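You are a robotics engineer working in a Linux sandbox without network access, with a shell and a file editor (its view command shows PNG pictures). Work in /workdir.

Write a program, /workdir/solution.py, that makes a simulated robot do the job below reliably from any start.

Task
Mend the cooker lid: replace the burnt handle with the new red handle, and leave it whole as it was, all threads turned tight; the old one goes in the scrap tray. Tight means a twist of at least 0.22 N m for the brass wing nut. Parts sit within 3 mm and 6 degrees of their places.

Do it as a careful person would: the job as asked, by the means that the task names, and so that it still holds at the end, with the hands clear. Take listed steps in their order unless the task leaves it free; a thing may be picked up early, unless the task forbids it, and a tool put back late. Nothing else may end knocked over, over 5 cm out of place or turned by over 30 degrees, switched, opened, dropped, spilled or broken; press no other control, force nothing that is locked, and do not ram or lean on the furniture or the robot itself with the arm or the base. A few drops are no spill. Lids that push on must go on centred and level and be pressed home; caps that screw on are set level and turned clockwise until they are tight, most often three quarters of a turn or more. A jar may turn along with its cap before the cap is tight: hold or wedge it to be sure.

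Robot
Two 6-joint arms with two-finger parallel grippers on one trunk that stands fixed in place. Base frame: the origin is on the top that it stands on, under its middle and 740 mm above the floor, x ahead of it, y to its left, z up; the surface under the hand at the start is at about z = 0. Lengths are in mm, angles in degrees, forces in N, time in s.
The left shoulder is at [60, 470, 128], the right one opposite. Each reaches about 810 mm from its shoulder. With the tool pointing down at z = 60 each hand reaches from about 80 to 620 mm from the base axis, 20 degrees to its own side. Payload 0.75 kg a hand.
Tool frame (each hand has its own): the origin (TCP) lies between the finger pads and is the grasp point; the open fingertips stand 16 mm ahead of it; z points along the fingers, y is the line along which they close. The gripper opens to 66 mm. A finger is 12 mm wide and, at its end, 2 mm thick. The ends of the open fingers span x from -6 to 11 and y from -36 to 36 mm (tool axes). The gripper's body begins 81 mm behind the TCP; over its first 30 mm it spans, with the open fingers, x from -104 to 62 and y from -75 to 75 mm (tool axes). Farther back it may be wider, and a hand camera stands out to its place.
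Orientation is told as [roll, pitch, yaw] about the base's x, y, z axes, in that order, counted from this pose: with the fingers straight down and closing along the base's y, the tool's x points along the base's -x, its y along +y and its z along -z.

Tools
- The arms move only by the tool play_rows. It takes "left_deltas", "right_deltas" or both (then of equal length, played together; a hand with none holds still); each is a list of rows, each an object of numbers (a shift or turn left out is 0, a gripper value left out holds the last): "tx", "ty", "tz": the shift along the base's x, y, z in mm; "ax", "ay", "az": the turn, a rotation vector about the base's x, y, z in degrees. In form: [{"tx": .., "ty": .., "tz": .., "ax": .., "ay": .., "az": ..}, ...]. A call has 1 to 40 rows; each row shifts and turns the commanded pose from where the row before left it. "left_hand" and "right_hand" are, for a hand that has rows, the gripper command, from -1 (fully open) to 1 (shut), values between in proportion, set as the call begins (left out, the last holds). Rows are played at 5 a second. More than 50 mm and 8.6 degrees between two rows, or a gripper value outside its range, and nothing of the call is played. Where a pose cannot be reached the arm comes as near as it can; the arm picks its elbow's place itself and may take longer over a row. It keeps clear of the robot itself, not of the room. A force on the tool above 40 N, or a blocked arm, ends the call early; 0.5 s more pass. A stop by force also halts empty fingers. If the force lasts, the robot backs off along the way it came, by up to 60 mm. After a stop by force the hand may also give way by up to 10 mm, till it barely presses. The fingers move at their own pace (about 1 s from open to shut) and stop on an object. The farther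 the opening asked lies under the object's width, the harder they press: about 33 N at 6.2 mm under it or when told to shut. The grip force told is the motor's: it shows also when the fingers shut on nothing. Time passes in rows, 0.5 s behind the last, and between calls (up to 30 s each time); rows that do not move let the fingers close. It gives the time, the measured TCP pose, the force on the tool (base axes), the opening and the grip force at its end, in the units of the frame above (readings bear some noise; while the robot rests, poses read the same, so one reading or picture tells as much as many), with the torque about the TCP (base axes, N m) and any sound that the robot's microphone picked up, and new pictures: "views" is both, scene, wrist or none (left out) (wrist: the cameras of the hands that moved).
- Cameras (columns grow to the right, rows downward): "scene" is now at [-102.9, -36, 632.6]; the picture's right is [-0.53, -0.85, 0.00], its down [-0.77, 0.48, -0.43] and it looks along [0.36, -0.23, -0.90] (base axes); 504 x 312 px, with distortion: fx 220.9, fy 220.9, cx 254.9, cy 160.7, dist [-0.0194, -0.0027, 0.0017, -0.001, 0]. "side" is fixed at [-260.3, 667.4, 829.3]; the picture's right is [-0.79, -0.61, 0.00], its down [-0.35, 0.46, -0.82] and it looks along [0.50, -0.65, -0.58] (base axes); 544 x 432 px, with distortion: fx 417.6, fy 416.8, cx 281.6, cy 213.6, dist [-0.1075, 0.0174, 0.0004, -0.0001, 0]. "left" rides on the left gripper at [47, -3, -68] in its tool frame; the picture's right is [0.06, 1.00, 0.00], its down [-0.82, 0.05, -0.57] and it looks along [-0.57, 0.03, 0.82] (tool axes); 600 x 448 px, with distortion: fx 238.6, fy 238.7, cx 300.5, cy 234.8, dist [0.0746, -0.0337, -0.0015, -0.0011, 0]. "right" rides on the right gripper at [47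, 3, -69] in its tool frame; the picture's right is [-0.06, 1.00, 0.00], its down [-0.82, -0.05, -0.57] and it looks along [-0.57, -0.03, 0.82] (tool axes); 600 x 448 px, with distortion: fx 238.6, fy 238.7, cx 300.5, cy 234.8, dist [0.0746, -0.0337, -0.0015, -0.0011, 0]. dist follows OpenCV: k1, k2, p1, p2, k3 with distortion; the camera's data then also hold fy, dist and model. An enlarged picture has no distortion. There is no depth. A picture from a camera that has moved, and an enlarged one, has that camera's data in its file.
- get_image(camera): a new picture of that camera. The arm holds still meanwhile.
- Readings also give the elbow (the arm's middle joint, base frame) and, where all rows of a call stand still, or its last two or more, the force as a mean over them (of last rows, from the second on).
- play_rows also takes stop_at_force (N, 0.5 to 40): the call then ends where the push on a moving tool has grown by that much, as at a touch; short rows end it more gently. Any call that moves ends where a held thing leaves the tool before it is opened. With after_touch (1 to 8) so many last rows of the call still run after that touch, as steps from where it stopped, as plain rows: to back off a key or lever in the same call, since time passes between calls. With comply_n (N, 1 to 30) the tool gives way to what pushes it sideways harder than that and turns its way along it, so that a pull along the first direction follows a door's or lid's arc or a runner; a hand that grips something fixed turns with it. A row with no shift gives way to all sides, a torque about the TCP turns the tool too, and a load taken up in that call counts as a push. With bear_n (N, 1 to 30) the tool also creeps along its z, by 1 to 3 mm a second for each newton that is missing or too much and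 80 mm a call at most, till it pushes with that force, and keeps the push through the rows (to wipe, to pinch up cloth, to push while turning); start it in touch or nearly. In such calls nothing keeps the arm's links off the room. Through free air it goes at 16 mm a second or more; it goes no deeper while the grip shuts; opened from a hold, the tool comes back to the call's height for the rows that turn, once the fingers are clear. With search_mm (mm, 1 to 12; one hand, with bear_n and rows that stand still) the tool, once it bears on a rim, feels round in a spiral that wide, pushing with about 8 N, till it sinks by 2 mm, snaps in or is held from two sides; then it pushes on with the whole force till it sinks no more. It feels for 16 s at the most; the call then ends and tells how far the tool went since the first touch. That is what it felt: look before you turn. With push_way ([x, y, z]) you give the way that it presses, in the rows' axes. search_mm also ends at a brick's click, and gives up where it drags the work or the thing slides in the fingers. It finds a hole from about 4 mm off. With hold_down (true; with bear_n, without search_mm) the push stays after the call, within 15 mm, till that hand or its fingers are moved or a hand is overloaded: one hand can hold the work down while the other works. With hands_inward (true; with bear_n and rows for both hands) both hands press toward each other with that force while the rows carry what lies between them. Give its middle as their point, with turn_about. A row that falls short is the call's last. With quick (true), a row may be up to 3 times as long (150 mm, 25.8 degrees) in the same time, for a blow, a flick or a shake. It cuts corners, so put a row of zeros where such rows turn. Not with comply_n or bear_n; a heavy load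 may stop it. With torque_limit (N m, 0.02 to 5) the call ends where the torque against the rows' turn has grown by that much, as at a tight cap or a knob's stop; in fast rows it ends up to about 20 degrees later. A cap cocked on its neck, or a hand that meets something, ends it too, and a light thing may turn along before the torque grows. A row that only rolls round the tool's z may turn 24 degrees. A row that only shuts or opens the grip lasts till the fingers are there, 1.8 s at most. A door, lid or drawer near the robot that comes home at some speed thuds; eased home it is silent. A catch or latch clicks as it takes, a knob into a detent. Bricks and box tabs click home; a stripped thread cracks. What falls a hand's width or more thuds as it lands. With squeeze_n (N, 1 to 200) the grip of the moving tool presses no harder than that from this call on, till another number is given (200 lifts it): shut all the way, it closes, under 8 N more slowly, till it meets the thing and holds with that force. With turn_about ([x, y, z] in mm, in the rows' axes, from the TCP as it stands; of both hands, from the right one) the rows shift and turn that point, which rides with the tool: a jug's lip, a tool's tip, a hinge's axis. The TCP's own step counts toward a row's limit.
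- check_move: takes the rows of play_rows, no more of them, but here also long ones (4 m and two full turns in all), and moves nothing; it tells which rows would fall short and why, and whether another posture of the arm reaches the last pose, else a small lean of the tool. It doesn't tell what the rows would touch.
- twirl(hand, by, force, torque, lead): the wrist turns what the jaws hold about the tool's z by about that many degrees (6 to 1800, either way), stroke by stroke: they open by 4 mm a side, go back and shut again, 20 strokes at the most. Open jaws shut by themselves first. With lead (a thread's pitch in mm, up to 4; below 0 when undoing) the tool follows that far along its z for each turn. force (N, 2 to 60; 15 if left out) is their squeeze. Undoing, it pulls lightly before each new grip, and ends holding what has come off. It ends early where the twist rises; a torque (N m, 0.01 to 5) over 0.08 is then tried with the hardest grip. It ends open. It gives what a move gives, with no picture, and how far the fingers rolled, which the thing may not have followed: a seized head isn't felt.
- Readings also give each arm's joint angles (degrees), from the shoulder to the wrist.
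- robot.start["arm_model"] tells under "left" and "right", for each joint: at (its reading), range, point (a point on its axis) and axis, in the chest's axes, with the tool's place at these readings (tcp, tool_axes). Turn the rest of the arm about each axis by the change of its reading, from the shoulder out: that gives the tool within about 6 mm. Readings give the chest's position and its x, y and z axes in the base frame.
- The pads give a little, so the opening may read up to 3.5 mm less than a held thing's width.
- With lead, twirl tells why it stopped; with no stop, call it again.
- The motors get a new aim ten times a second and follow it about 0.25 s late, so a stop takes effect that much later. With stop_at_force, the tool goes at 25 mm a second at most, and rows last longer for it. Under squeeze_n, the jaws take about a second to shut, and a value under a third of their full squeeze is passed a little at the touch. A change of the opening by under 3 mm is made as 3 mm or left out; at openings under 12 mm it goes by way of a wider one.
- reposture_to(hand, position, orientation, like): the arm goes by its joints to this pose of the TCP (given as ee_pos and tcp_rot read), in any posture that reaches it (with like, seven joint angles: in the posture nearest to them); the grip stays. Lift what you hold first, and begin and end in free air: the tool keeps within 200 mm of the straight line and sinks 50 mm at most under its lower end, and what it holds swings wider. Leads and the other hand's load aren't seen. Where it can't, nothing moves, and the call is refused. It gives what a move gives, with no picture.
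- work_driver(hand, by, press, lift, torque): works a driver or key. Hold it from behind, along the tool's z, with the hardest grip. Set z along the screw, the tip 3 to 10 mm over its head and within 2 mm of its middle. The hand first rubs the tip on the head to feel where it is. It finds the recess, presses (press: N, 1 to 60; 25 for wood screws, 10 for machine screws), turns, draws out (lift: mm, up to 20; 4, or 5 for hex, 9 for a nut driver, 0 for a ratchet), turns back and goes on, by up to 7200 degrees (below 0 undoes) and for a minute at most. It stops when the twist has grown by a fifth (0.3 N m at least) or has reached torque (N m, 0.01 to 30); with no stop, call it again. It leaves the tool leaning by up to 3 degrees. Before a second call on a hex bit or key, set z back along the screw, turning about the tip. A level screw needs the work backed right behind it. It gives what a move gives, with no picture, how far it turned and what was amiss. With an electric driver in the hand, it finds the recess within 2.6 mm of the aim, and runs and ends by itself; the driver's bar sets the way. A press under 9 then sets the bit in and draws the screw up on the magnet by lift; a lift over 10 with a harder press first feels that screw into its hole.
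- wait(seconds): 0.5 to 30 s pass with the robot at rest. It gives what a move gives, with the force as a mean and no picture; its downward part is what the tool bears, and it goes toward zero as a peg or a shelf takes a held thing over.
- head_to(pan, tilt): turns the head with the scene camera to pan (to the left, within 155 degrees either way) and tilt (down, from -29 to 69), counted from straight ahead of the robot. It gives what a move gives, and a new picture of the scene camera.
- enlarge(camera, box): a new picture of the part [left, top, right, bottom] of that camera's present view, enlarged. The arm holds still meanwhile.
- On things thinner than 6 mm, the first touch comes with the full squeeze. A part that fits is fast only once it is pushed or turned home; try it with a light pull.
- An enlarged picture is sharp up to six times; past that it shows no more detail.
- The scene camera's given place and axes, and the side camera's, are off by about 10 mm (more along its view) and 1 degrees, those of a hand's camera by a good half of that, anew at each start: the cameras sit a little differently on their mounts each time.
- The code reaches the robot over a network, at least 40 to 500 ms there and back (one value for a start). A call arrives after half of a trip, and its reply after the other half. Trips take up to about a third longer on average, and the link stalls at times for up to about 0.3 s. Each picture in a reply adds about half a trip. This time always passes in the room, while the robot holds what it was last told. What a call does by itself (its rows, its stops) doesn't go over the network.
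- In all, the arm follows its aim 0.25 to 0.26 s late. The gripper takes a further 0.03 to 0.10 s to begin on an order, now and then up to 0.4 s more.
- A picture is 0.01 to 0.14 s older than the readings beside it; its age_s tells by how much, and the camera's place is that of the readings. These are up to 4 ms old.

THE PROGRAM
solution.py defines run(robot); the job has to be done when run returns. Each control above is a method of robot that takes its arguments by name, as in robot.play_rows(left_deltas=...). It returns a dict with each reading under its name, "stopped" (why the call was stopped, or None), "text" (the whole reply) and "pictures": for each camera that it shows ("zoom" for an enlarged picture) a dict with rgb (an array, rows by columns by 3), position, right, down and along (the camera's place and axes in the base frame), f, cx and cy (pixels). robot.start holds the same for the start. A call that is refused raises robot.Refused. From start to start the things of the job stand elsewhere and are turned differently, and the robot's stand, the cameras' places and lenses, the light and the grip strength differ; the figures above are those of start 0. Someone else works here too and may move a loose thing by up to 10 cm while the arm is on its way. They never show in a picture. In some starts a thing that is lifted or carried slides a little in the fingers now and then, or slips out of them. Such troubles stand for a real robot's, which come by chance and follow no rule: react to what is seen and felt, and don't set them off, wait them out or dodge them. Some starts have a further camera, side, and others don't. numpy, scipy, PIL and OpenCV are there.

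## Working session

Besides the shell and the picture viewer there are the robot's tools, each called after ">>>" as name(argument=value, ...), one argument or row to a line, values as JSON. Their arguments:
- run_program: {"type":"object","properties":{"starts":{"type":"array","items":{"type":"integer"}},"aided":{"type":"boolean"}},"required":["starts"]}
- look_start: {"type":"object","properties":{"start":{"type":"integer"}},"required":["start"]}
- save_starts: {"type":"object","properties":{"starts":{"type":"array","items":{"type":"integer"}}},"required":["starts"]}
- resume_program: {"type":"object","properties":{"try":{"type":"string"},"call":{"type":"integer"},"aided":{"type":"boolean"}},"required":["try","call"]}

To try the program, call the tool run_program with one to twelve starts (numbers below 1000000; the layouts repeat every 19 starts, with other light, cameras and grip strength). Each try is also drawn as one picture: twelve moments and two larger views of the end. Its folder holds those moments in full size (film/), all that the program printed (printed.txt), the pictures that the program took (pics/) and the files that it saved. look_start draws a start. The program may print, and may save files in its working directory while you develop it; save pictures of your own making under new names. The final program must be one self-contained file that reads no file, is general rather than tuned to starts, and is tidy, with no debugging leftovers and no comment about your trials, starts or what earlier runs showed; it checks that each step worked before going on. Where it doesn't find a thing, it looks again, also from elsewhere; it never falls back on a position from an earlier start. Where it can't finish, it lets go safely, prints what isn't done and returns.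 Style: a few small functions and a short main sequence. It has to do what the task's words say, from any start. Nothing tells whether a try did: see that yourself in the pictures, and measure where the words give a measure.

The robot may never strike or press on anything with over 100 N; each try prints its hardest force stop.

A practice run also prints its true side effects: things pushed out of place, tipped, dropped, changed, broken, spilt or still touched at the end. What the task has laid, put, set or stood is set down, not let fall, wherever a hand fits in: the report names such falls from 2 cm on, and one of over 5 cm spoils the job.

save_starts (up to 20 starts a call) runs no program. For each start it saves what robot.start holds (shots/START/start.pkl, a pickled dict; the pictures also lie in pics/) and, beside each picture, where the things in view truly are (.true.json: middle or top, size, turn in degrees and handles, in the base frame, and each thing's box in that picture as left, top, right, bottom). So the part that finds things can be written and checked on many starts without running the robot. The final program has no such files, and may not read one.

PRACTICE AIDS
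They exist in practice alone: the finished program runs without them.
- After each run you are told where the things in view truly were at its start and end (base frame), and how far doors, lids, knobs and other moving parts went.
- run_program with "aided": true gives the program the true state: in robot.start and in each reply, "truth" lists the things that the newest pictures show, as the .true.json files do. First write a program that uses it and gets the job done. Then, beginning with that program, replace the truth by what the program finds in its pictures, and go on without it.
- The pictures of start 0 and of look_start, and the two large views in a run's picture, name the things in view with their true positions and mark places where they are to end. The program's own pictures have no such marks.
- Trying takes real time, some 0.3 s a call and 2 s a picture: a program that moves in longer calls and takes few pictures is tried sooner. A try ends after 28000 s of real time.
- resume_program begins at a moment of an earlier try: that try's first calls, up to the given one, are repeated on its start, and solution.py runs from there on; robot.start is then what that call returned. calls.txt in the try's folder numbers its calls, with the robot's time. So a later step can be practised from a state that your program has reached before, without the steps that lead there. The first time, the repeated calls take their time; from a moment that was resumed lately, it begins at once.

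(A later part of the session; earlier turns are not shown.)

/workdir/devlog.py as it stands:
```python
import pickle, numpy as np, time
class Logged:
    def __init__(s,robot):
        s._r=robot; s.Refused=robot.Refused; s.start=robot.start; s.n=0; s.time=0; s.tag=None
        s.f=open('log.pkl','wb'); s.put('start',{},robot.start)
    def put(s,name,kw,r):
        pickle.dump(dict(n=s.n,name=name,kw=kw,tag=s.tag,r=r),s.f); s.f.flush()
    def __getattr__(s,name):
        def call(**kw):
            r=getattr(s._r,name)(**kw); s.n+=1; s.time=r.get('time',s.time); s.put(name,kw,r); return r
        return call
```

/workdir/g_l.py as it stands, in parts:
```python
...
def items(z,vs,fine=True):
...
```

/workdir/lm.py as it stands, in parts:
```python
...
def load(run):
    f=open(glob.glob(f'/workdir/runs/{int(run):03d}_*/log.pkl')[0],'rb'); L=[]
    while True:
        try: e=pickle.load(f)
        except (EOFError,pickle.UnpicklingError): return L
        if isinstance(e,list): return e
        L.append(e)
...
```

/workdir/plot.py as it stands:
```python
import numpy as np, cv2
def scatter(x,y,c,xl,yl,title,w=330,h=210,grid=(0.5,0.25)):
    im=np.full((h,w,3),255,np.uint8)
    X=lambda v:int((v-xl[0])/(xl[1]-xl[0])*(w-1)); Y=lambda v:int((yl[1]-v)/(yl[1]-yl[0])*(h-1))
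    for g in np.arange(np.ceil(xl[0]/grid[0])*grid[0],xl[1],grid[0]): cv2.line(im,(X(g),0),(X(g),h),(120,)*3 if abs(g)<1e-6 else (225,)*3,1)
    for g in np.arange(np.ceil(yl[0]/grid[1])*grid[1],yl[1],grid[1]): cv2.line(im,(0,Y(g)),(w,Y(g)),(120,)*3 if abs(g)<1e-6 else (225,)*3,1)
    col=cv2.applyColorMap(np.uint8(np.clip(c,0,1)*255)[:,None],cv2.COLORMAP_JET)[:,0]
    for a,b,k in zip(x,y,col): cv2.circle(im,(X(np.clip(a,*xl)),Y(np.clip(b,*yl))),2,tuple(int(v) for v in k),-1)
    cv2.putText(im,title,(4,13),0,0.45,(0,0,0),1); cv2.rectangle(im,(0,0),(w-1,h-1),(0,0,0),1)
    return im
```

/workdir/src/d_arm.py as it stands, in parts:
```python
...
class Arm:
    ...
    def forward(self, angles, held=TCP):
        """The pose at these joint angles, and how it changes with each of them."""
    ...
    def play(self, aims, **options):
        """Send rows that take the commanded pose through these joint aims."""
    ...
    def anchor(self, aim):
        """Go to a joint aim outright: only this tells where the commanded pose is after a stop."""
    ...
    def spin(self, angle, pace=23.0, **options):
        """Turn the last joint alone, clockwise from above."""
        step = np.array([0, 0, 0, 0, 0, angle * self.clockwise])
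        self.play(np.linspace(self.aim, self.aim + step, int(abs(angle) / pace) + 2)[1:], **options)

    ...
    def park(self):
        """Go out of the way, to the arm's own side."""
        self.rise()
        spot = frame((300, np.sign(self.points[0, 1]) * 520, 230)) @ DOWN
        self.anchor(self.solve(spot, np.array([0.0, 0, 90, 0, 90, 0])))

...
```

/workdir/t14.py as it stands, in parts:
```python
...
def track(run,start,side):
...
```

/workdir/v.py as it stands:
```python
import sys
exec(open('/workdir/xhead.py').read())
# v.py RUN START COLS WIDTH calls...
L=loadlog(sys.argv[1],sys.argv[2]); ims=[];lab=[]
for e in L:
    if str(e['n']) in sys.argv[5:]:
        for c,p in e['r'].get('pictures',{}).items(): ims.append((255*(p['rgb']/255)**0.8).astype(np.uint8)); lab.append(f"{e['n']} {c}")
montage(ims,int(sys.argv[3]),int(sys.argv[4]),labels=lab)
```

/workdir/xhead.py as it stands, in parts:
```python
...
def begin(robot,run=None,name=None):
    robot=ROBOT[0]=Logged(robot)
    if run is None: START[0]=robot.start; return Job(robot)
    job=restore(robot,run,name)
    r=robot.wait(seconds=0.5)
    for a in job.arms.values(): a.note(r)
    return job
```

View /workdir/pics/p.png

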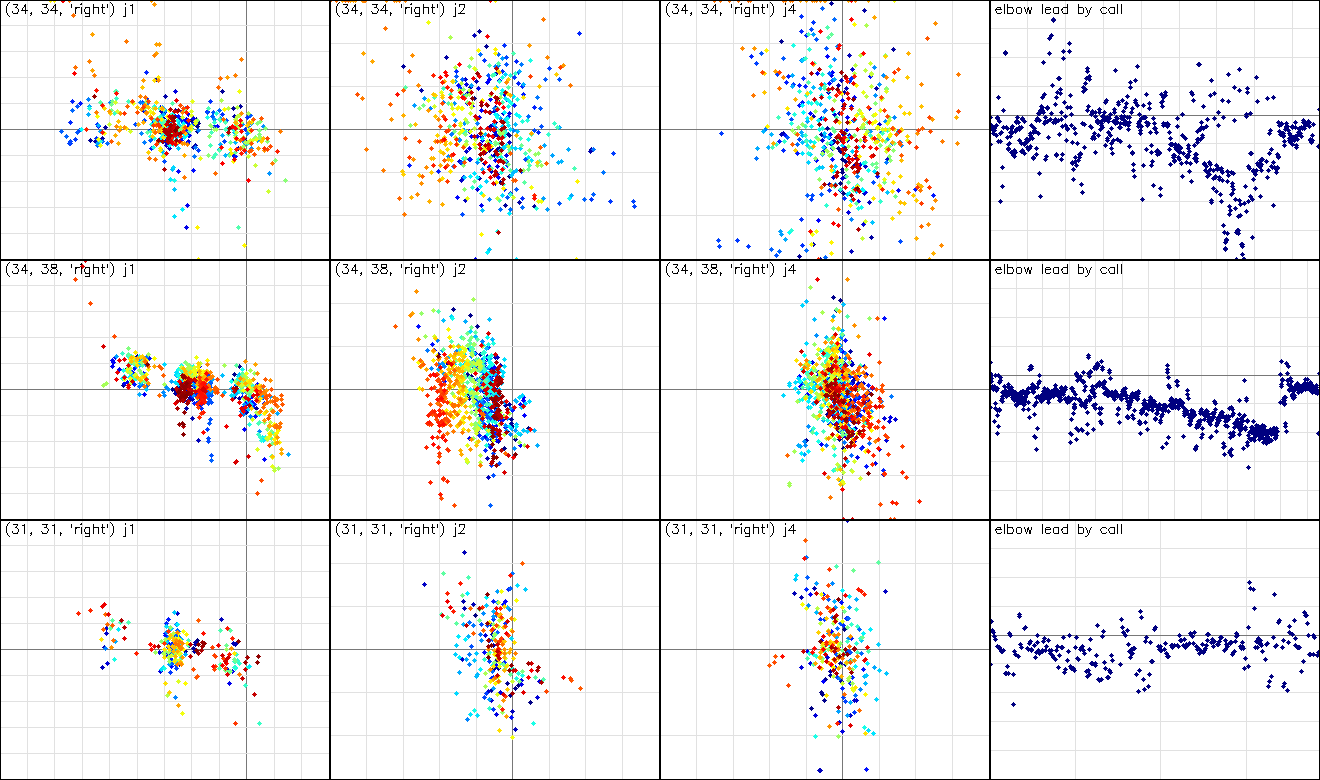

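```bash
cd /workdir; cat > t18.py <<'E'
from t14 import *
from multiprocessing import Pool
def one(c):
    try: return c,track(*c)
    except Exception as e: return c,[]
if __name__=='__main__':
    cases=[(r,s,a) for r,ss in ((31,(20,21,22,23,24,25,27,28,29,30,31,32)),(34,range(34,46))) for s in ss for a in ('left','right')]
    with Pool(4) as p: D=dict(p.map(one,cases))
    pickle.dump(D,open('tracks.pkl','wb'))
E
nproc; time python3 t18.py | grep -v stopped; cat > t19.py <<'E'
import pickle,numpy as np,cv2
from plot import scatter
D=pickle.load(open('tracks.pkl','rb'))
X=[]
for c,T in D.items():
    for a,b in zip(T,T[1:]):
        da=b['aim']-a['aim']; dq=b['angles']-a['angles']
        if b['name']=='play_rows' and b['n']-a['n']<=3 and abs(da[5])>100 and abs(da[:5]).max()<0.01 and b['width']>40: X.append((c[1],b['angles'][2],dq[2],dq[4],np.sign(da[5]),abs(b['angles'][3]),b['angles'][1],c[2]=='left'))
X=np.array(X); print(len(X))
ims=[scatter(X[:,1],X[:,2],(X[:,4]+1)/2,(45,120),(-2,2),'wind-back: elbow change vs elbow angle',w=660,h=330,grid=(5,0.5)),
scatter(X[:,5],X[:,2],(X[:,4]+1)/2,(0,6),(-2,2),'vs |j3|',w=660,h=330,grid=(1,0.5))]
cv2.imwrite('pics/p.png',np.hstack(ims))
for s in np.unique(X[:,0]):
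    for l in (0,1):
        Y=X[(X[:,0]==s)&(X[:,7]==l)]
        for lo,hi in ((0,62),(62,70),(70,200)):
            Z=Y[(Y[:,1]>lo)&(Y[:,1]<=hi)]
            if len(Z)>3 and hi<100: print(int(s),l,len(Z),'elbow %.1f j1 %.1f j3 %.1f rms %.2f'%(Z[:,1].mean(),Z[:,6].mean(),Z[:,5].mean(),np.sqrt((Z[:,2]**2).mean())))
E
python3 t19.py
```

```text
2
1025
21 1 24 elbow 54.5 j1 40.5 j3 2.7 rms 0.48
24 1 23 elbow 68.6 j1 32.6 j3 0.6 rms 0.15
29 1 12 elbow 64.6 j1 35.4 j3 4.7 rms 0.19
31 0 12 elbow 59.3 j1 38.2 j3 0.8 rms 0.45
32 1 22 elbow 63.1 j1 35.9 j3 1.7 rms 0.27
34 0 23 elbow 58.3 j1 38.6 j3 3.1 rms 1.18
35 0 24 elbow 64.0 j1 35.1 j3 3.7 rms 0.27
35 1 23 elbow 56.9 j1 39.7 j3 1.4 rms 0.20
36 1 23 elbow 64.8 j1 35.1 j3 0.6 rms 0.18
40 1 12 elbow 54.2 j1 40.5 j3 2.5 rms 0.63
43 1 23 elbow 68.0 j1 33.0 j3 0.3 rms 0.29
real	0m20.122s
user	0m35.107s
sys	0m3.276s
```

View /workdir/pics/p.png

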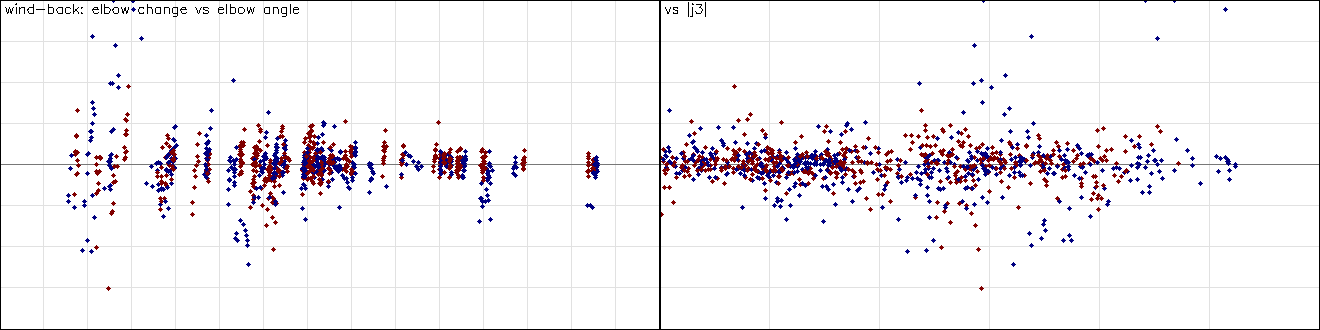

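```bash
cd /workdir; cat > solution.py <<'E'
exec(open('/workdir/xhead.py').read())
def run(robot):
    job=begin(robot); robot=job.robot; arm=job.arms['right']; job.arms['left'].park(); arm.park()
    def show(tag): print(tag,(arm.aim-arm.angles),'z %.1f t %.1f'%(arm.forward(arm.angles)[0][2,3],robot.time))
    for base in ([56,32,56,2.5,92,0.],[56,10,88,2.5,82,0.]):
        base=np.array(base); e=np.eye(6)
        print('BASE',base)
        for rest in (0,1,6):
            arm.anchor(base); show('anchor')
            for k in range(3):
                for s in (1,-1):
                    arm.play([base+s*1.6*e[1]]*(1+rest)); show(f'rest {rest} {s:+d}')
        arm.anchor(base); show('anchor')
        for k in range(2):
            for s in (1,-1):
                arm.anchor(base+s*1.6*e[1]); show(f'repost {s:+d}')
        arm.anchor(base); show('anchor')
        for k in range(3):
            for s in (1,-1):
                arm.spin(s*170); show(f'spin {s:+d}')
E
```

```text
(no output)
```

>>> run_program(
  starts=[34],
  aided=true,
)

```text
start 34: the program ran to its end; ended at 139 s after 70 calls; force stops 0; side effects: none; picture: runs/035_start34/film.png
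truly, at the start (base frame, mm): red handle middle [109.0, -238.0, 8.0], turned -101.0 degrees; brass wing nut middle [350.0, -25.0, 76.0], turned -90.0 degrees; brass wing nut middle [350.0, -85.0, 76.0], turned -90.0 degrees; burnt handle middle [350.0, -102.0, 58.0], turned -90.0 degrees; scrap top [335.0, -297.0, 4.0], turned 96.0 degrees; scrap tray middle [335.0, -297.0, 15.0], turned 96.0 degrees; leaflet middle [636.0, 135.0, 133.0], turned -87.0 degrees
truly, at the end (base frame, mm): red handle middle [109.0, -238.0, 8.0], turned -101.0 degrees; brass wing nut middle [350.0, -25.0, 76.0], turned -90.0 degrees; brass wing nut middle [350.0, -85.0, 76.0], turned -90.0 degrees; burnt handle middle [350.0, -102.0, 58.0], turned -90.0 degrees; scrap top [335.0, -297.0, 4.0], turned 96.0 degrees; scrap tray middle [335.0, -297.0, 15.0], turned 96.0 degrees; leaflet middle [636.0, 135.0, 133.0], turned -87.0 degrees
.   -0.09  0.01] z 149.1 t 40.0
spin +1 [ 0.06 -1.26 -0.11 -0.04 -0.27  0.42] z 150.1 t 45.5
spin -1 [-0.01 -1.18 -0.4   0.09  0.26 -0.43] z 149.2 t 51.1
spin +1 [ 0.04 -1.16 -0.44 -0.04 -0.04  0.4 ] z 149.3 t 56.6
spin -1 [ 0.03 -1.21 -0.45  0.09  0.24 -0.49] z 148.7 t 62.1
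spin +1 [ 0.04 -1.22 -0.25 -0.06 -0.07  0.5 ] z 149.7 t 67.6
spin -1 [ 0.02 -1.19 -0.51 -0.01  0.18 -0.5 ] z 148.6 t 73.1
BASE [56.  10.  88.   2.5 82.   0. ]
anchor [ 0.1  -2.29  0.26  0.07 -0.21 -0.01] z 156.9 t 74.6
rest 0 +1 [ 0.08 -0.58 -0.2   0.06 -0.05 -0.03] z 155.3 t 75.5
rest 0 -1 [ 0.02 -2.12 -0.25 -0.03  0.03  0.03] z 166.9 t 76.4
rest 0 +1 [-0.08 -0.3  -0.18  0.06 -0.05 -0.09] z 157.4 t 77.2
rest 0 -1 [ 0.01 -2.15 -0.28 -0.03  0.1   0.02] z 166.5 t 78.1
rest 0 +1 [-0.08  0.12 -0.35  0.06  0.1  -0.08] z 159.5 t 79.0
rest 0 -1 [ 0.08 -2.06 -0.31 -0.03  0.03  0.09] z 167.0 t 79.9
anchor [ 0.04 -0.37 -0.36  0.08 -0.01  0.03] z 167.4 t 80.8
rest 1 +1 [ 0.02 -0.13 -0.44  0.07  0.23  0.02] z 157.3 t 81.9
rest 1 -1 [-0.13 -2.53 -0.34  0.07  0.04 -0.14] z 163.5 t 83.0
rest 1 +1 [-0.12 -0.53 -0.22  0.06 -0.19 -0.03] z 155.6 t 84.0
rest 1 -1 [-0.13 -2.42 -0.26  0.07 -0.15 -0.15] z 164.7 t 85.1
rest 1 +1 [-0.1  -0.43 -0.22  0.06 -0.18 -0.11] z 156.3 t 86.2
rest 1 -1 [-0.06 -2.39 -0.12  0.07 -0.22 -0.08] z 165.6 t 87.3
anchor [-0.07 -0.73 -0.14  0.07 -0.15 -0.09] z 165.9 t 88.2
rest 6 +1 [-0.07 -0.26 -0.17  0.06 -0.11 -0.08] z 157.8 t 90.3
rest 6 -1 [ 0.07 -1.87 -0.45  0.08  0.08  0.06] z 167.6 t 92.4
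rest 6 +1 [ 0.18  0.01 -0.47  0.07  0.01  0.07] z 158.2 t 94.5
rest 6 -1 [ 0.23 -1.93 -0.43  0.08 -0.08  0.12] z 167.3 t 96.6
rest 6 +1 [ 0.13  0.11 -0.49  0.07  0.03  0.13] z 158.8 t 98.6
rest 6 -1 [ 0.13 -1.87 -0.55  0.08  0.08  0.12] z 167.1 t 100.7
anchor [ 0.11 -0.27 -0.53  0.08  0.06  0.1 ] z 167.2 t 101.6
repost +1 [ 0.08 -0.04 -0.55  0.07  0.05  0.07] z 157.4 t 102.5
repost -1 [ 0.09 -2.48 -0.4   0.07 -0.17  0.08] z 163.6 t 103.5
repost +1 [ 0.07 -0.17 -0.43  0.07 -0.14  0.06] z 157.1 t 104.4
repost -1 [ 0.06 -2.21 -0.39  0.07 -0.13  0.05] z 165.5 t 105.3
anchor [ 0.05 -0.57 -0.39  0.07 -0.08  0.03] z 165.8 t 106.2
spin +1 [ 0.04 -0.6  -0.34  0.02 -0.07  0.45] z 165.9 t 111.7
spin -1 [-0.01 -0.65 -0.32  0.07  0.05 -0.42] z 165.6 t 117.3
spin +1 [-0.03 -0.71 -0.24  0.11 -0.03  0.26] z 165.6 t 122.8
spin -1 [-0.01 -0.76 -0.2   0.06 -0.05 -0.52] z 165.4 t 128.3
spin +1 [-0.01 -0.73 -0.24  0.13 -0.1   0.27] z 165.4 t 133.7
spin -1 [-0.1  -0.79 -0.22  0.17 -0.01 -0.33] z 165.1 t 139.4
```

```bash
cd /workdir; head -31 runs/035_start34/printed.txt
```

```text
BASE [56.  32.  56.   2.5 92.   0. ]
anchor [ 0.22 -0.36 -0.73 -0.09 -0.07  0.18] z 154.9 t 8.3
rest 0 +1 [ 0.16 -0.11 -0.74 -0.09  0.1   0.23] z 142.8 t 9.2
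rest 0 -1 [ 0.22 -2.4  -0.64 -0.09  0.07  0.29] z 151.5 t 10.1
rest 0 +1 [ 0.21  0.35 -0.86 -0.09  0.15  0.28] z 146.3 t 10.9
rest 0 -1 [ 0.21 -2.16 -0.77 -0.09 -0.03  0.27] z 152.9 t 11.8
rest 0 +1 [ 0.14  0.18 -0.75 -0.09  0.02  0.11] z 145.4 t 12.8
rest 0 -1 [ 0.13 -1.9  -1.18 -0.1   0.23  0.1 ] z 153.1 t 13.7
anchor [ 0.1  -0.26 -1.13 -0.1   0.24  0.07] z 153.7 t 14.6
rest 1 +1 [ 0.09 -0.43 -0.57 -0.09  0.04  0.15] z 140.9 t 15.7
rest 1 -1 [ 0.13 -2.8  -0.52 -0.09  0.07  0.19] z 148.5 t 16.8
rest 1 +1 [ 0.06 -0.28 -0.36 -0.09  0.09  0.13] z 143.3 t 17.8
rest 1 -1 [ 0.06 -2.55 -0.57 -0.1   0.37  0.04] z 150.5 t 18.9
rest 1 +1 [ 0.01 -0.41 -0.54 -0.09  0.1   0.08] z 141.2 t 20.0
rest 1 -1 [ 0.03 -2.9  -0.29 -0.09 -0.06  0.09] z 148.8 t 21.1
anchor [ 0.03 -1.33 -0.19 -0.09 -0.13  0.08] z 149.1 t 22.0
rest 6 +1 [-0.01 -0.56 -0.25  0.01 -0.04  0.05] z 141.4 t 24.1
rest 6 -1 [ 0.09 -2.95 -0.18 -0.1  -0.01  0.05] z 148.9 t 26.1
rest 6 +1 [ 0.01 -0.12 -0.57  0.01  0.24  0.08] z 143.6 t 28.2
rest 6 -1 [ 0.08 -2.47 -0.47 -0.1  -0.11  0.04] z 151.7 t 30.3
rest 6 +1 [ 0.01 -0.04 -0.8   0.01  0.39  0.1 ] z 143.1 t 32.4
rest 6 -1 [-0.02 -2.15 -0.97 -0.1   0.38  0.06] z 151.9 t 34.5
anchor [-0.06 -0.52 -0.84  0.    0.21  0.02] z 152.9 t 35.4
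repost +1 [-0.07 -0.31 -0.52  0.   -0.02  0.  ] z 142.2 t 36.3
repost -1 [-0.   -2.79 -0.51 -0.1   0.05  0.06] z 148.7 t 37.2
repost +1 [-0.08 -0.23 -0.42  0.    0.01 -0.01] z 143.4 t 38.1
repost -1 [ 0.01 -2.96 -0.26 -0.09 -0.12  0.07] z 148.4 t 39.1
anchor [-0.05 -1.27 -0.29  0.   -0.09  0.01] z 149.1 t 40.0
spin +1 [ 0.06 -1.26 -0.11 -0.04 -0.27  0.42] z 150.1 t 45.5
spin -1 [-0.01 -1.18 -0.4   0.09  0.26 -0.43] z 149.2 t 51.1
spin +1 [ 0.04 -1.16 -0.44 -0.04 -0.04  0.4 ] z 149.3 t 56.6
```

```bash
cd /workdir; sed -n '/^#426/,/^#514 holes/p' runs/034_start38/dbg.txt | cut -c1-150; python3 t14.py 34 38 right 427 452 | grep -v stopped | cut -c1-200; python3 - <<'E'
import pickle,numpy as np
np.set_printoptions(precision=2,suppress=True,linewidth=200)
D=pickle.load(open('tracks.pkl','rb')); T=D[(34,38,'right')]
for a in range(0,1250,100):
    X=[o['aim']-o['angles'] for o in T if a<=o['n']<a+100]
    print(a,np.median(X,0),[o['n'] for o in T if a<=o['n']<a+100 and o['name']=='reposture_to'])
E
```

```text
#426 in hand red handle 0 29.2 [-0.1  -0.01  0.18  0.1  -0.1  -0.06] [[77, 78], [48, 48], [53, 55], [47, 48]]
#428 bearings: hand moved [ 1.01 -0.85 -2.51 -0.25  0.1  -0.37] [[45, 51], [9, 9], [0, 0], [0, 0], [14, 14], [14, 14]]
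#436 settled 7 [ 0.45 -0.36 -1.13  0.14 -0.04 -0.86]
#438 bearings: hand moved [ 0.08 -0.22  0.08  0.01 -0.01 -0.07] [[46, 51], [9, 9], [0, 0], [0, 0], [14, 14], [14, 14]]
#446 settled 7 [ 0.47 -0.03  0.4   0.54 -0.31 -0.77]
#447 sank 1.27 -0.2
#448 sank 1.67 0.9
#449 sank 0.1 4.6
#452 in hand red handle 0 29.2 [ 0.   -0.01  0.02 -0.05 -0.14 -0.06] [[77, 78], [48, 48], [54, 55], [47, 48]]
#452 holes [ 0.11 -2.83 23.95 60.04 -0.18 24.79]
#456 in hand red handle 0 29.2 [ 0.   -0.01 -0.01 -0.02 -0.03 -0.01] [[77, 78], [48, 48], [53, 55], [47, 48]]
#458 bearings: hand moved [-0.09  0.26  0.03 -0.03 -0.06  0.05] [[45, 51], [11, 11], [0, 0], [0, 0], [14, 14], [14, 14]]
#466 settled 7 [ 0.74  0.33 -1.04 -0.28 -0.25 -0.67]
#468 bearings: hand moved [ 0.08 -0.14 -0.17 -0.02 -0.02  0.02] [[45, 51], [10, 10], [0, 0], [0, 0], [12, 14], [14, 14]]
#476 settled 7 [ 0.73 -0.    0.27  0.15 -0.42 -0.68]
#477 sank 2.83 -0.8
#478 sank 0.49 0.0
#479 sank 0.0 2.2
#480 sank 0.4 4.1
#483 in hand red handle 0 29.2 [ 0.03  0.01  0.    0.06 -0.25 -0.02] [[77, 78], [48, 48], [54, 55], [47, 48]]
#483 holes [ 0.   -5.64 23.84 59.89 -2.   23.98]
#487 in hand red handle 0 29.2 [ 0.06 -0.   -0.1  -0.07 -0.11 -0.02] [[77, 78], [48, 48], [52, 54], [44, 48]]
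#489 bearings: hand moved [ 0.12 -0.06  0.07  0.03 -0.   -0.06] [[45, 51], [11, 11], [0, 0], [0, 0], [14, 14], [14, 14]]
#497 settled 7 [ 0.62  0.32 -0.25 -0.06 -0.05 -0.59]
#499 bearings: hand moved [-0.11  0.29  0.01  0.04 -0.01  0.  ] [[44, 50], [8, 8], [0, 0], [0, 0], [14, 14], [14, 14]]
#507 settled 7 [ 0.53  0.16 -1.27  0.3  -0.23 -0.69]
#508 sank 2.4 -0.2
#509 sank 2.28 -0.1
#510 sank 1.09 3.7
#511 sank 0.1 5.0
#514 in hand red handle 0 29.2 [-0.04 -0.01  0.06 -0.03 -0.05 -0.04] [[77, 78], [48, 48], [54, 54], [46, 48]]
#514 holes [ 0.58 -1.39 22.34 60.48  1.88 23.41]
427 wait 0 daim [ 0.  0. -0. -0.  0.] dq [ 0.03  0.05  0.04 -0.06  0.  ] lead [-0.02 -0.29  0.1  -0.04 -0.73] j2 0.0 Fz 0.8 29.2
429 play 2 daim [-0.13 -0.95 -0.3   0.17  0.25] dq [-0.02  0.06  0.02  0.01 -0.31] lead [-0.13 -1.3  -0.22  0.11 -0.17] j2 0.0 Fz -1.0 29.2
430 play 2 daim [ 0.    0.   -0.    0.15  0.39] dq [ 0.04 -0.04 -0.05  0.12  0.51] lead [-0.17 -1.26 -0.17  0.14 -0.29] j2 0.0 Fz -1.8 29.2
431 play 2 daim [-0.   -0.   -0.   -0.12 -0.35] dq [-0.01  0.   -0.02  0.    0.02] lead [-0.16 -1.26 -0.15  0.03 -0.65] j2 0.0 Fz -0.6 29.2
432 play 2 daim [ 0.   -0.   -0.    0.03  0.03] dq [-0.01  0.02 -0.04  0.    0.03] lead [-0.15 -1.28 -0.11  0.05 -0.65] j2 0.0 Fz -1.8 29.2
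433 play 2 daim [ 0.   -0.   -0.04 -0.    0.06] dq [-0.01  0.   -0.02  0.    0.02] lead [-0.14 -1.28 -0.13  0.05 -0.6 ] j2 0.0 Fz -1.7 29.2
434 play 2 daim [ 0.   -0.   -0.02  0.02  0.03] dq [ 0.01  0.   -0.04  0.    0.04] lead [-0.14 -1.28 -0.11  0.07 -0.61] j2 0.0 Fz -1.6 29.2
435 play 2 daim [-0.   -0.   -0.04  0.01  0.06] dq [-0.02 -0.11  0.17  0.05 -0.15] lead [-0.12 -1.18 -0.32  0.02 -0.4 ] j2 0.0 Fz -0.6 29.2
436 play 2 daim [ 0.   -0.    0.   -0.   -0.23] dq [ 0.05  0.06 -0.08 -0.08 -0.25] lead [-0.18 -1.24 -0.24  0.1  -0.38] j2 0.0 Fz -0.3 29.2
437 wait 0 daim [0. 0. 0. 0. 0.] dq [0. 0. 0. 0. 0.] lead [-0.18 -1.24 -0.24  0.1  -0.38] j2 0.0 Fz -0.4 29.2
439 play 2 daim [ 0.    1.54 -0.    0.02  0.12] dq [-0.07  0.38  0.04  0.11 -0.02] lead [-0.11 -0.09 -0.28  0.02 -0.24] j2 0.0 Fz -0.1 29.2
440 play 2 daim [ 0.    0.18 -0.    0.08 -0.17] dq [ 0.    0.22 -0.03 -0.02  0.04] lead [-0.11 -0.12 -0.25  0.12 -0.45] j2 0.0 Fz -0.1 29.2
441 play 2 daim [-0.   -0.95  0.    0.06  0.03] dq [ 0.01  0.02  0.06  0.05 -0.16] lead [-0.12 -1.09 -0.31  0.12 -0.26] j2 0.0 Fz -1.9 29.2
442 play 2 daim [ 0.    0.    0.   -0.05  0.13] dq [-0.   -0.01 -0.01  0.    0.02] lead [-0.12 -1.08 -0.3   0.07 -0.15] j2 0.0 Fz -0.5 29.2
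443 play 2 daim [ 0.    0.    0.   -0.01  0.01] dq [ 0.04 -0.03  0.05 -0.09 -0.06] lead [-0.16 -1.05 -0.35  0.15 -0.08] j2 0.0 Fz -1.4 29.2
444 play 2 daim [-0.    0.    0.    0.    0.01] dq [0. 0. 0. 0. 0.] lead [-0.16 -1.05 -0.35  0.15 -0.07] j2 0.0 Fz -0.7 29.2
445 play 2 daim [0.   0.   0.   0.   0.01] dq [0. 0. 0. 0. 0.] lead [-0.16 -1.05 -0.35  0.16 -0.06] j2 0.0 Fz -1.0 29.2
446 play 2 daim [0.   0.   0.   0.   0.01] dq [0. 0. 0. 0. 0.] lead [-0.16 -1.05 -0.35  0.16 -0.04] j2 0.0 Fz -1.3 29.2
447 play 2 daim [ 0.    1.25 -0.   -0.    0.  ] dq [-0.02  0.19 -0.    0.07  0.05] lead [-0.14  0.01 -0.35  0.09 -0.09] j2 0.0 Fz -0.2 29.2
448 play 2 daim [-0.   0.3 -0.   0.   0. ] dq [-0.01  0.29 -0.05  0.    0.08] lead [-0.13  0.01 -0.3   0.08 -0.17] j2 0.0 Fz 0.9 29.2
449 play 2 daim [ 0.   0.3  0.  -0.  -0. ] dq [-0.01  0.01  0.   -0.   -0.02] lead [-0.12  0.3  -0.3   0.09 -0.15] j2 0.0 Fz 4.6 29.2
450 wait 0 daim [-0.  0. -0.  0.  0.] dq [-0.01  0.01 -0.01 -0.   -0.  ] lead [-0.1   0.3  -0.29  0.09 -0.14] j2 0.0 Fz 4.4 29.2
0 [ 0.05 -0.92 -0.3   0.06 -0.   -0.03] [1, 2, 3, 4, 11]
100 [ 0.02 -0.87 -0.37  0.1   0.06  0.25] []
200 [-0.01 -0.72 -0.34 -0.05  0.02  0.99] []
300 [-0.15 -0.76 -0.41  0.05 -0.13  1.23] []
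400 [-0.14 -1.08 -0.32  0.03 -0.25  1.35] []
500 [-0.11 -1.07 -0.46 -0.03 -0.2   1.29] []
600 [-0.15 -0.9  -0.54 -0.03 -0.2   1.33] []
700 [-0.21 -0.8  -0.66 -0.04 -0.13  1.15] []
800 [-0.25 -0.86 -0.74 -0.05 -0.06  1.19] []
900 [-0.18  0.29 -0.9   0.13  0.15  1.04] []
1000 [-0.27 -0.81 -1.    0.28  0.29  0.56] []
1100 [ 0.   -1.14 -0.22  0.06 -0.06 -0.09] [1100]
1200 [ 0.02 -1.14 -0.22  0.19  0.02 -0.08] [1245]
```

```bash
cd /workdir; grep "lock on\|locate\|TROUBLE\|truth" runs/034_start40/dbg.txt | cut -c1-170; grep "lock on\|locate\|TROUBLE\|truth" runs/034_start39/dbg.txt | cut -c1-200
```

```text
#21 lock on (0, 0) [[65, 67], [18, 18], [0, 0], [14, 14], [14, 14], [14, 14]] [ 0.64  0.62 -0.41 -2.58 -0.33 -1.1   4.35 -3.54  0.59]
#328 lock on (0, 0) [[71, 90], [18, 18], [6, 14], [0, 14], [0, 0], [14, 14]] [ 0.06  0.24  0.26  0.39  0.39 -1.18 12.6  -6.42  0.6 ]
#332 locate scrap tray 1.0 [ 352.01 -209.59    0.  ] 120.42
#378 locate red handle 1.0 [ 137.22 -187.48    0.  ] 108.73
#586 TROUBLE the outer wing nut is not where it should be
#587 truth [([350.0, -1.0, 58.0], -90.0, 0), ([350.0, 75.0, 76.0], 98.0, 0), ([437.0, 209.0, 24.0], -31.0, 0), ([340.0, -208.0, 12.0], -60.0, 0), ([342.0, -208.0, 15.0], 
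#593 lock on (0, 0) [[68, 68], [16, 16], [0, 0], [13, 14], [14, 14], [11, 14]] [ 0.8  -0.13  0.27 -2.59 -0.09 -0.97  8.32 -6.91 -1.57]
#599 TROUBLE the outer wing nut is not where it should be
#600 truth [([350.0, -1.0, 58.0], -90.0, 0), ([350.0, 75.0, 76.0], 98.0, 0), ([437.0, 209.0, 24.0], -31.0, 0), ([340.0, -208.0, 12.0], -60.0, 0), ([342.0, -208.0, 15.0], 
#606 lock on (0, 0) [[67, 68], [18, 18], [0, 0], [12, 14], [14, 14], [13, 14]] [ 0.79 -0.18  0.32 -2.59 -0.09 -0.99  8.27 -6.88 -1.89]
#612 TROUBLE the outer wing nut is not where it should be
#613 truth [([350.0, -1.0, 58.0], -90.0, 0), ([350.0, 75.0, 76.0], 98.0, 0), ([437.0, 209.0, 24.0], -31.0, 0), ([340.0, -208.0, 12.0], -60.0, 0), ([342.0, -208.0, 15.0], 
#619 lock on (0, 0) [[68, 68], [16, 16], [0, 0], [14, 14], [14, 14], [14, 14]] [ 0.76 -0.23  0.34 -2.59 -0.11 -0.97  8.17 -6.87 -2.04]
#625 TROUBLE the outer wing nut is not where it should be
#626 truth [([350.0, -1.0, 58.0], -90.0, 0), ([350.0, 75.0, 76.0], 98.0, 0), ([437.0, 209.0, 24.0], -31.0, 0), ([340.0, -208.0, 12.0], -60.0, 0), ([342.0, -208.0, 15.0], 
#21 lock on (0, 0) [[71, 74], [18, 18], [14, 14], [9, 14], [0, 0], [14, 14]] [  0.14  -0.72   0.41   3.05  -0.1   -2.19   7.2  -12.15  -2.88]
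#313 locate scrap tray 1.0 [ 349.49 -367.18    0.  ] 164.04
#357 locate red handle 1.0 [ 210.61 -201.13    0.  ] -179.63
#363 TROUBLE the red handle is not where it should be
#364 truth [([216.0, -243.0, 8.0], -177.0, 0), ([271.0, -144.0, 24.0], 146.0, 0), ([429.0, -145.0, 24.0], 35.0, 0), ([346.0, -360.0, 12.0], 164.0, 0), ([349.0, -360.0, 15.0], -16.0, 0)]
#370 lock on (0, 0) [[69, 71], [18, 18], [14, 14], [7, 14], [0, 0], [13, 14]] [ -1.19   0.24  -0.5    3.73   0.08  -3.81  -1.52 -11.56  -0.82]
#374 locate red handle 0.96 [ 292.36 -246.69    0.  ] -177.5
```

```bash
cd /workdir; python3 v.py 34 40 3 430 21 593 606 378 598 599
```

```text
(no output)
```

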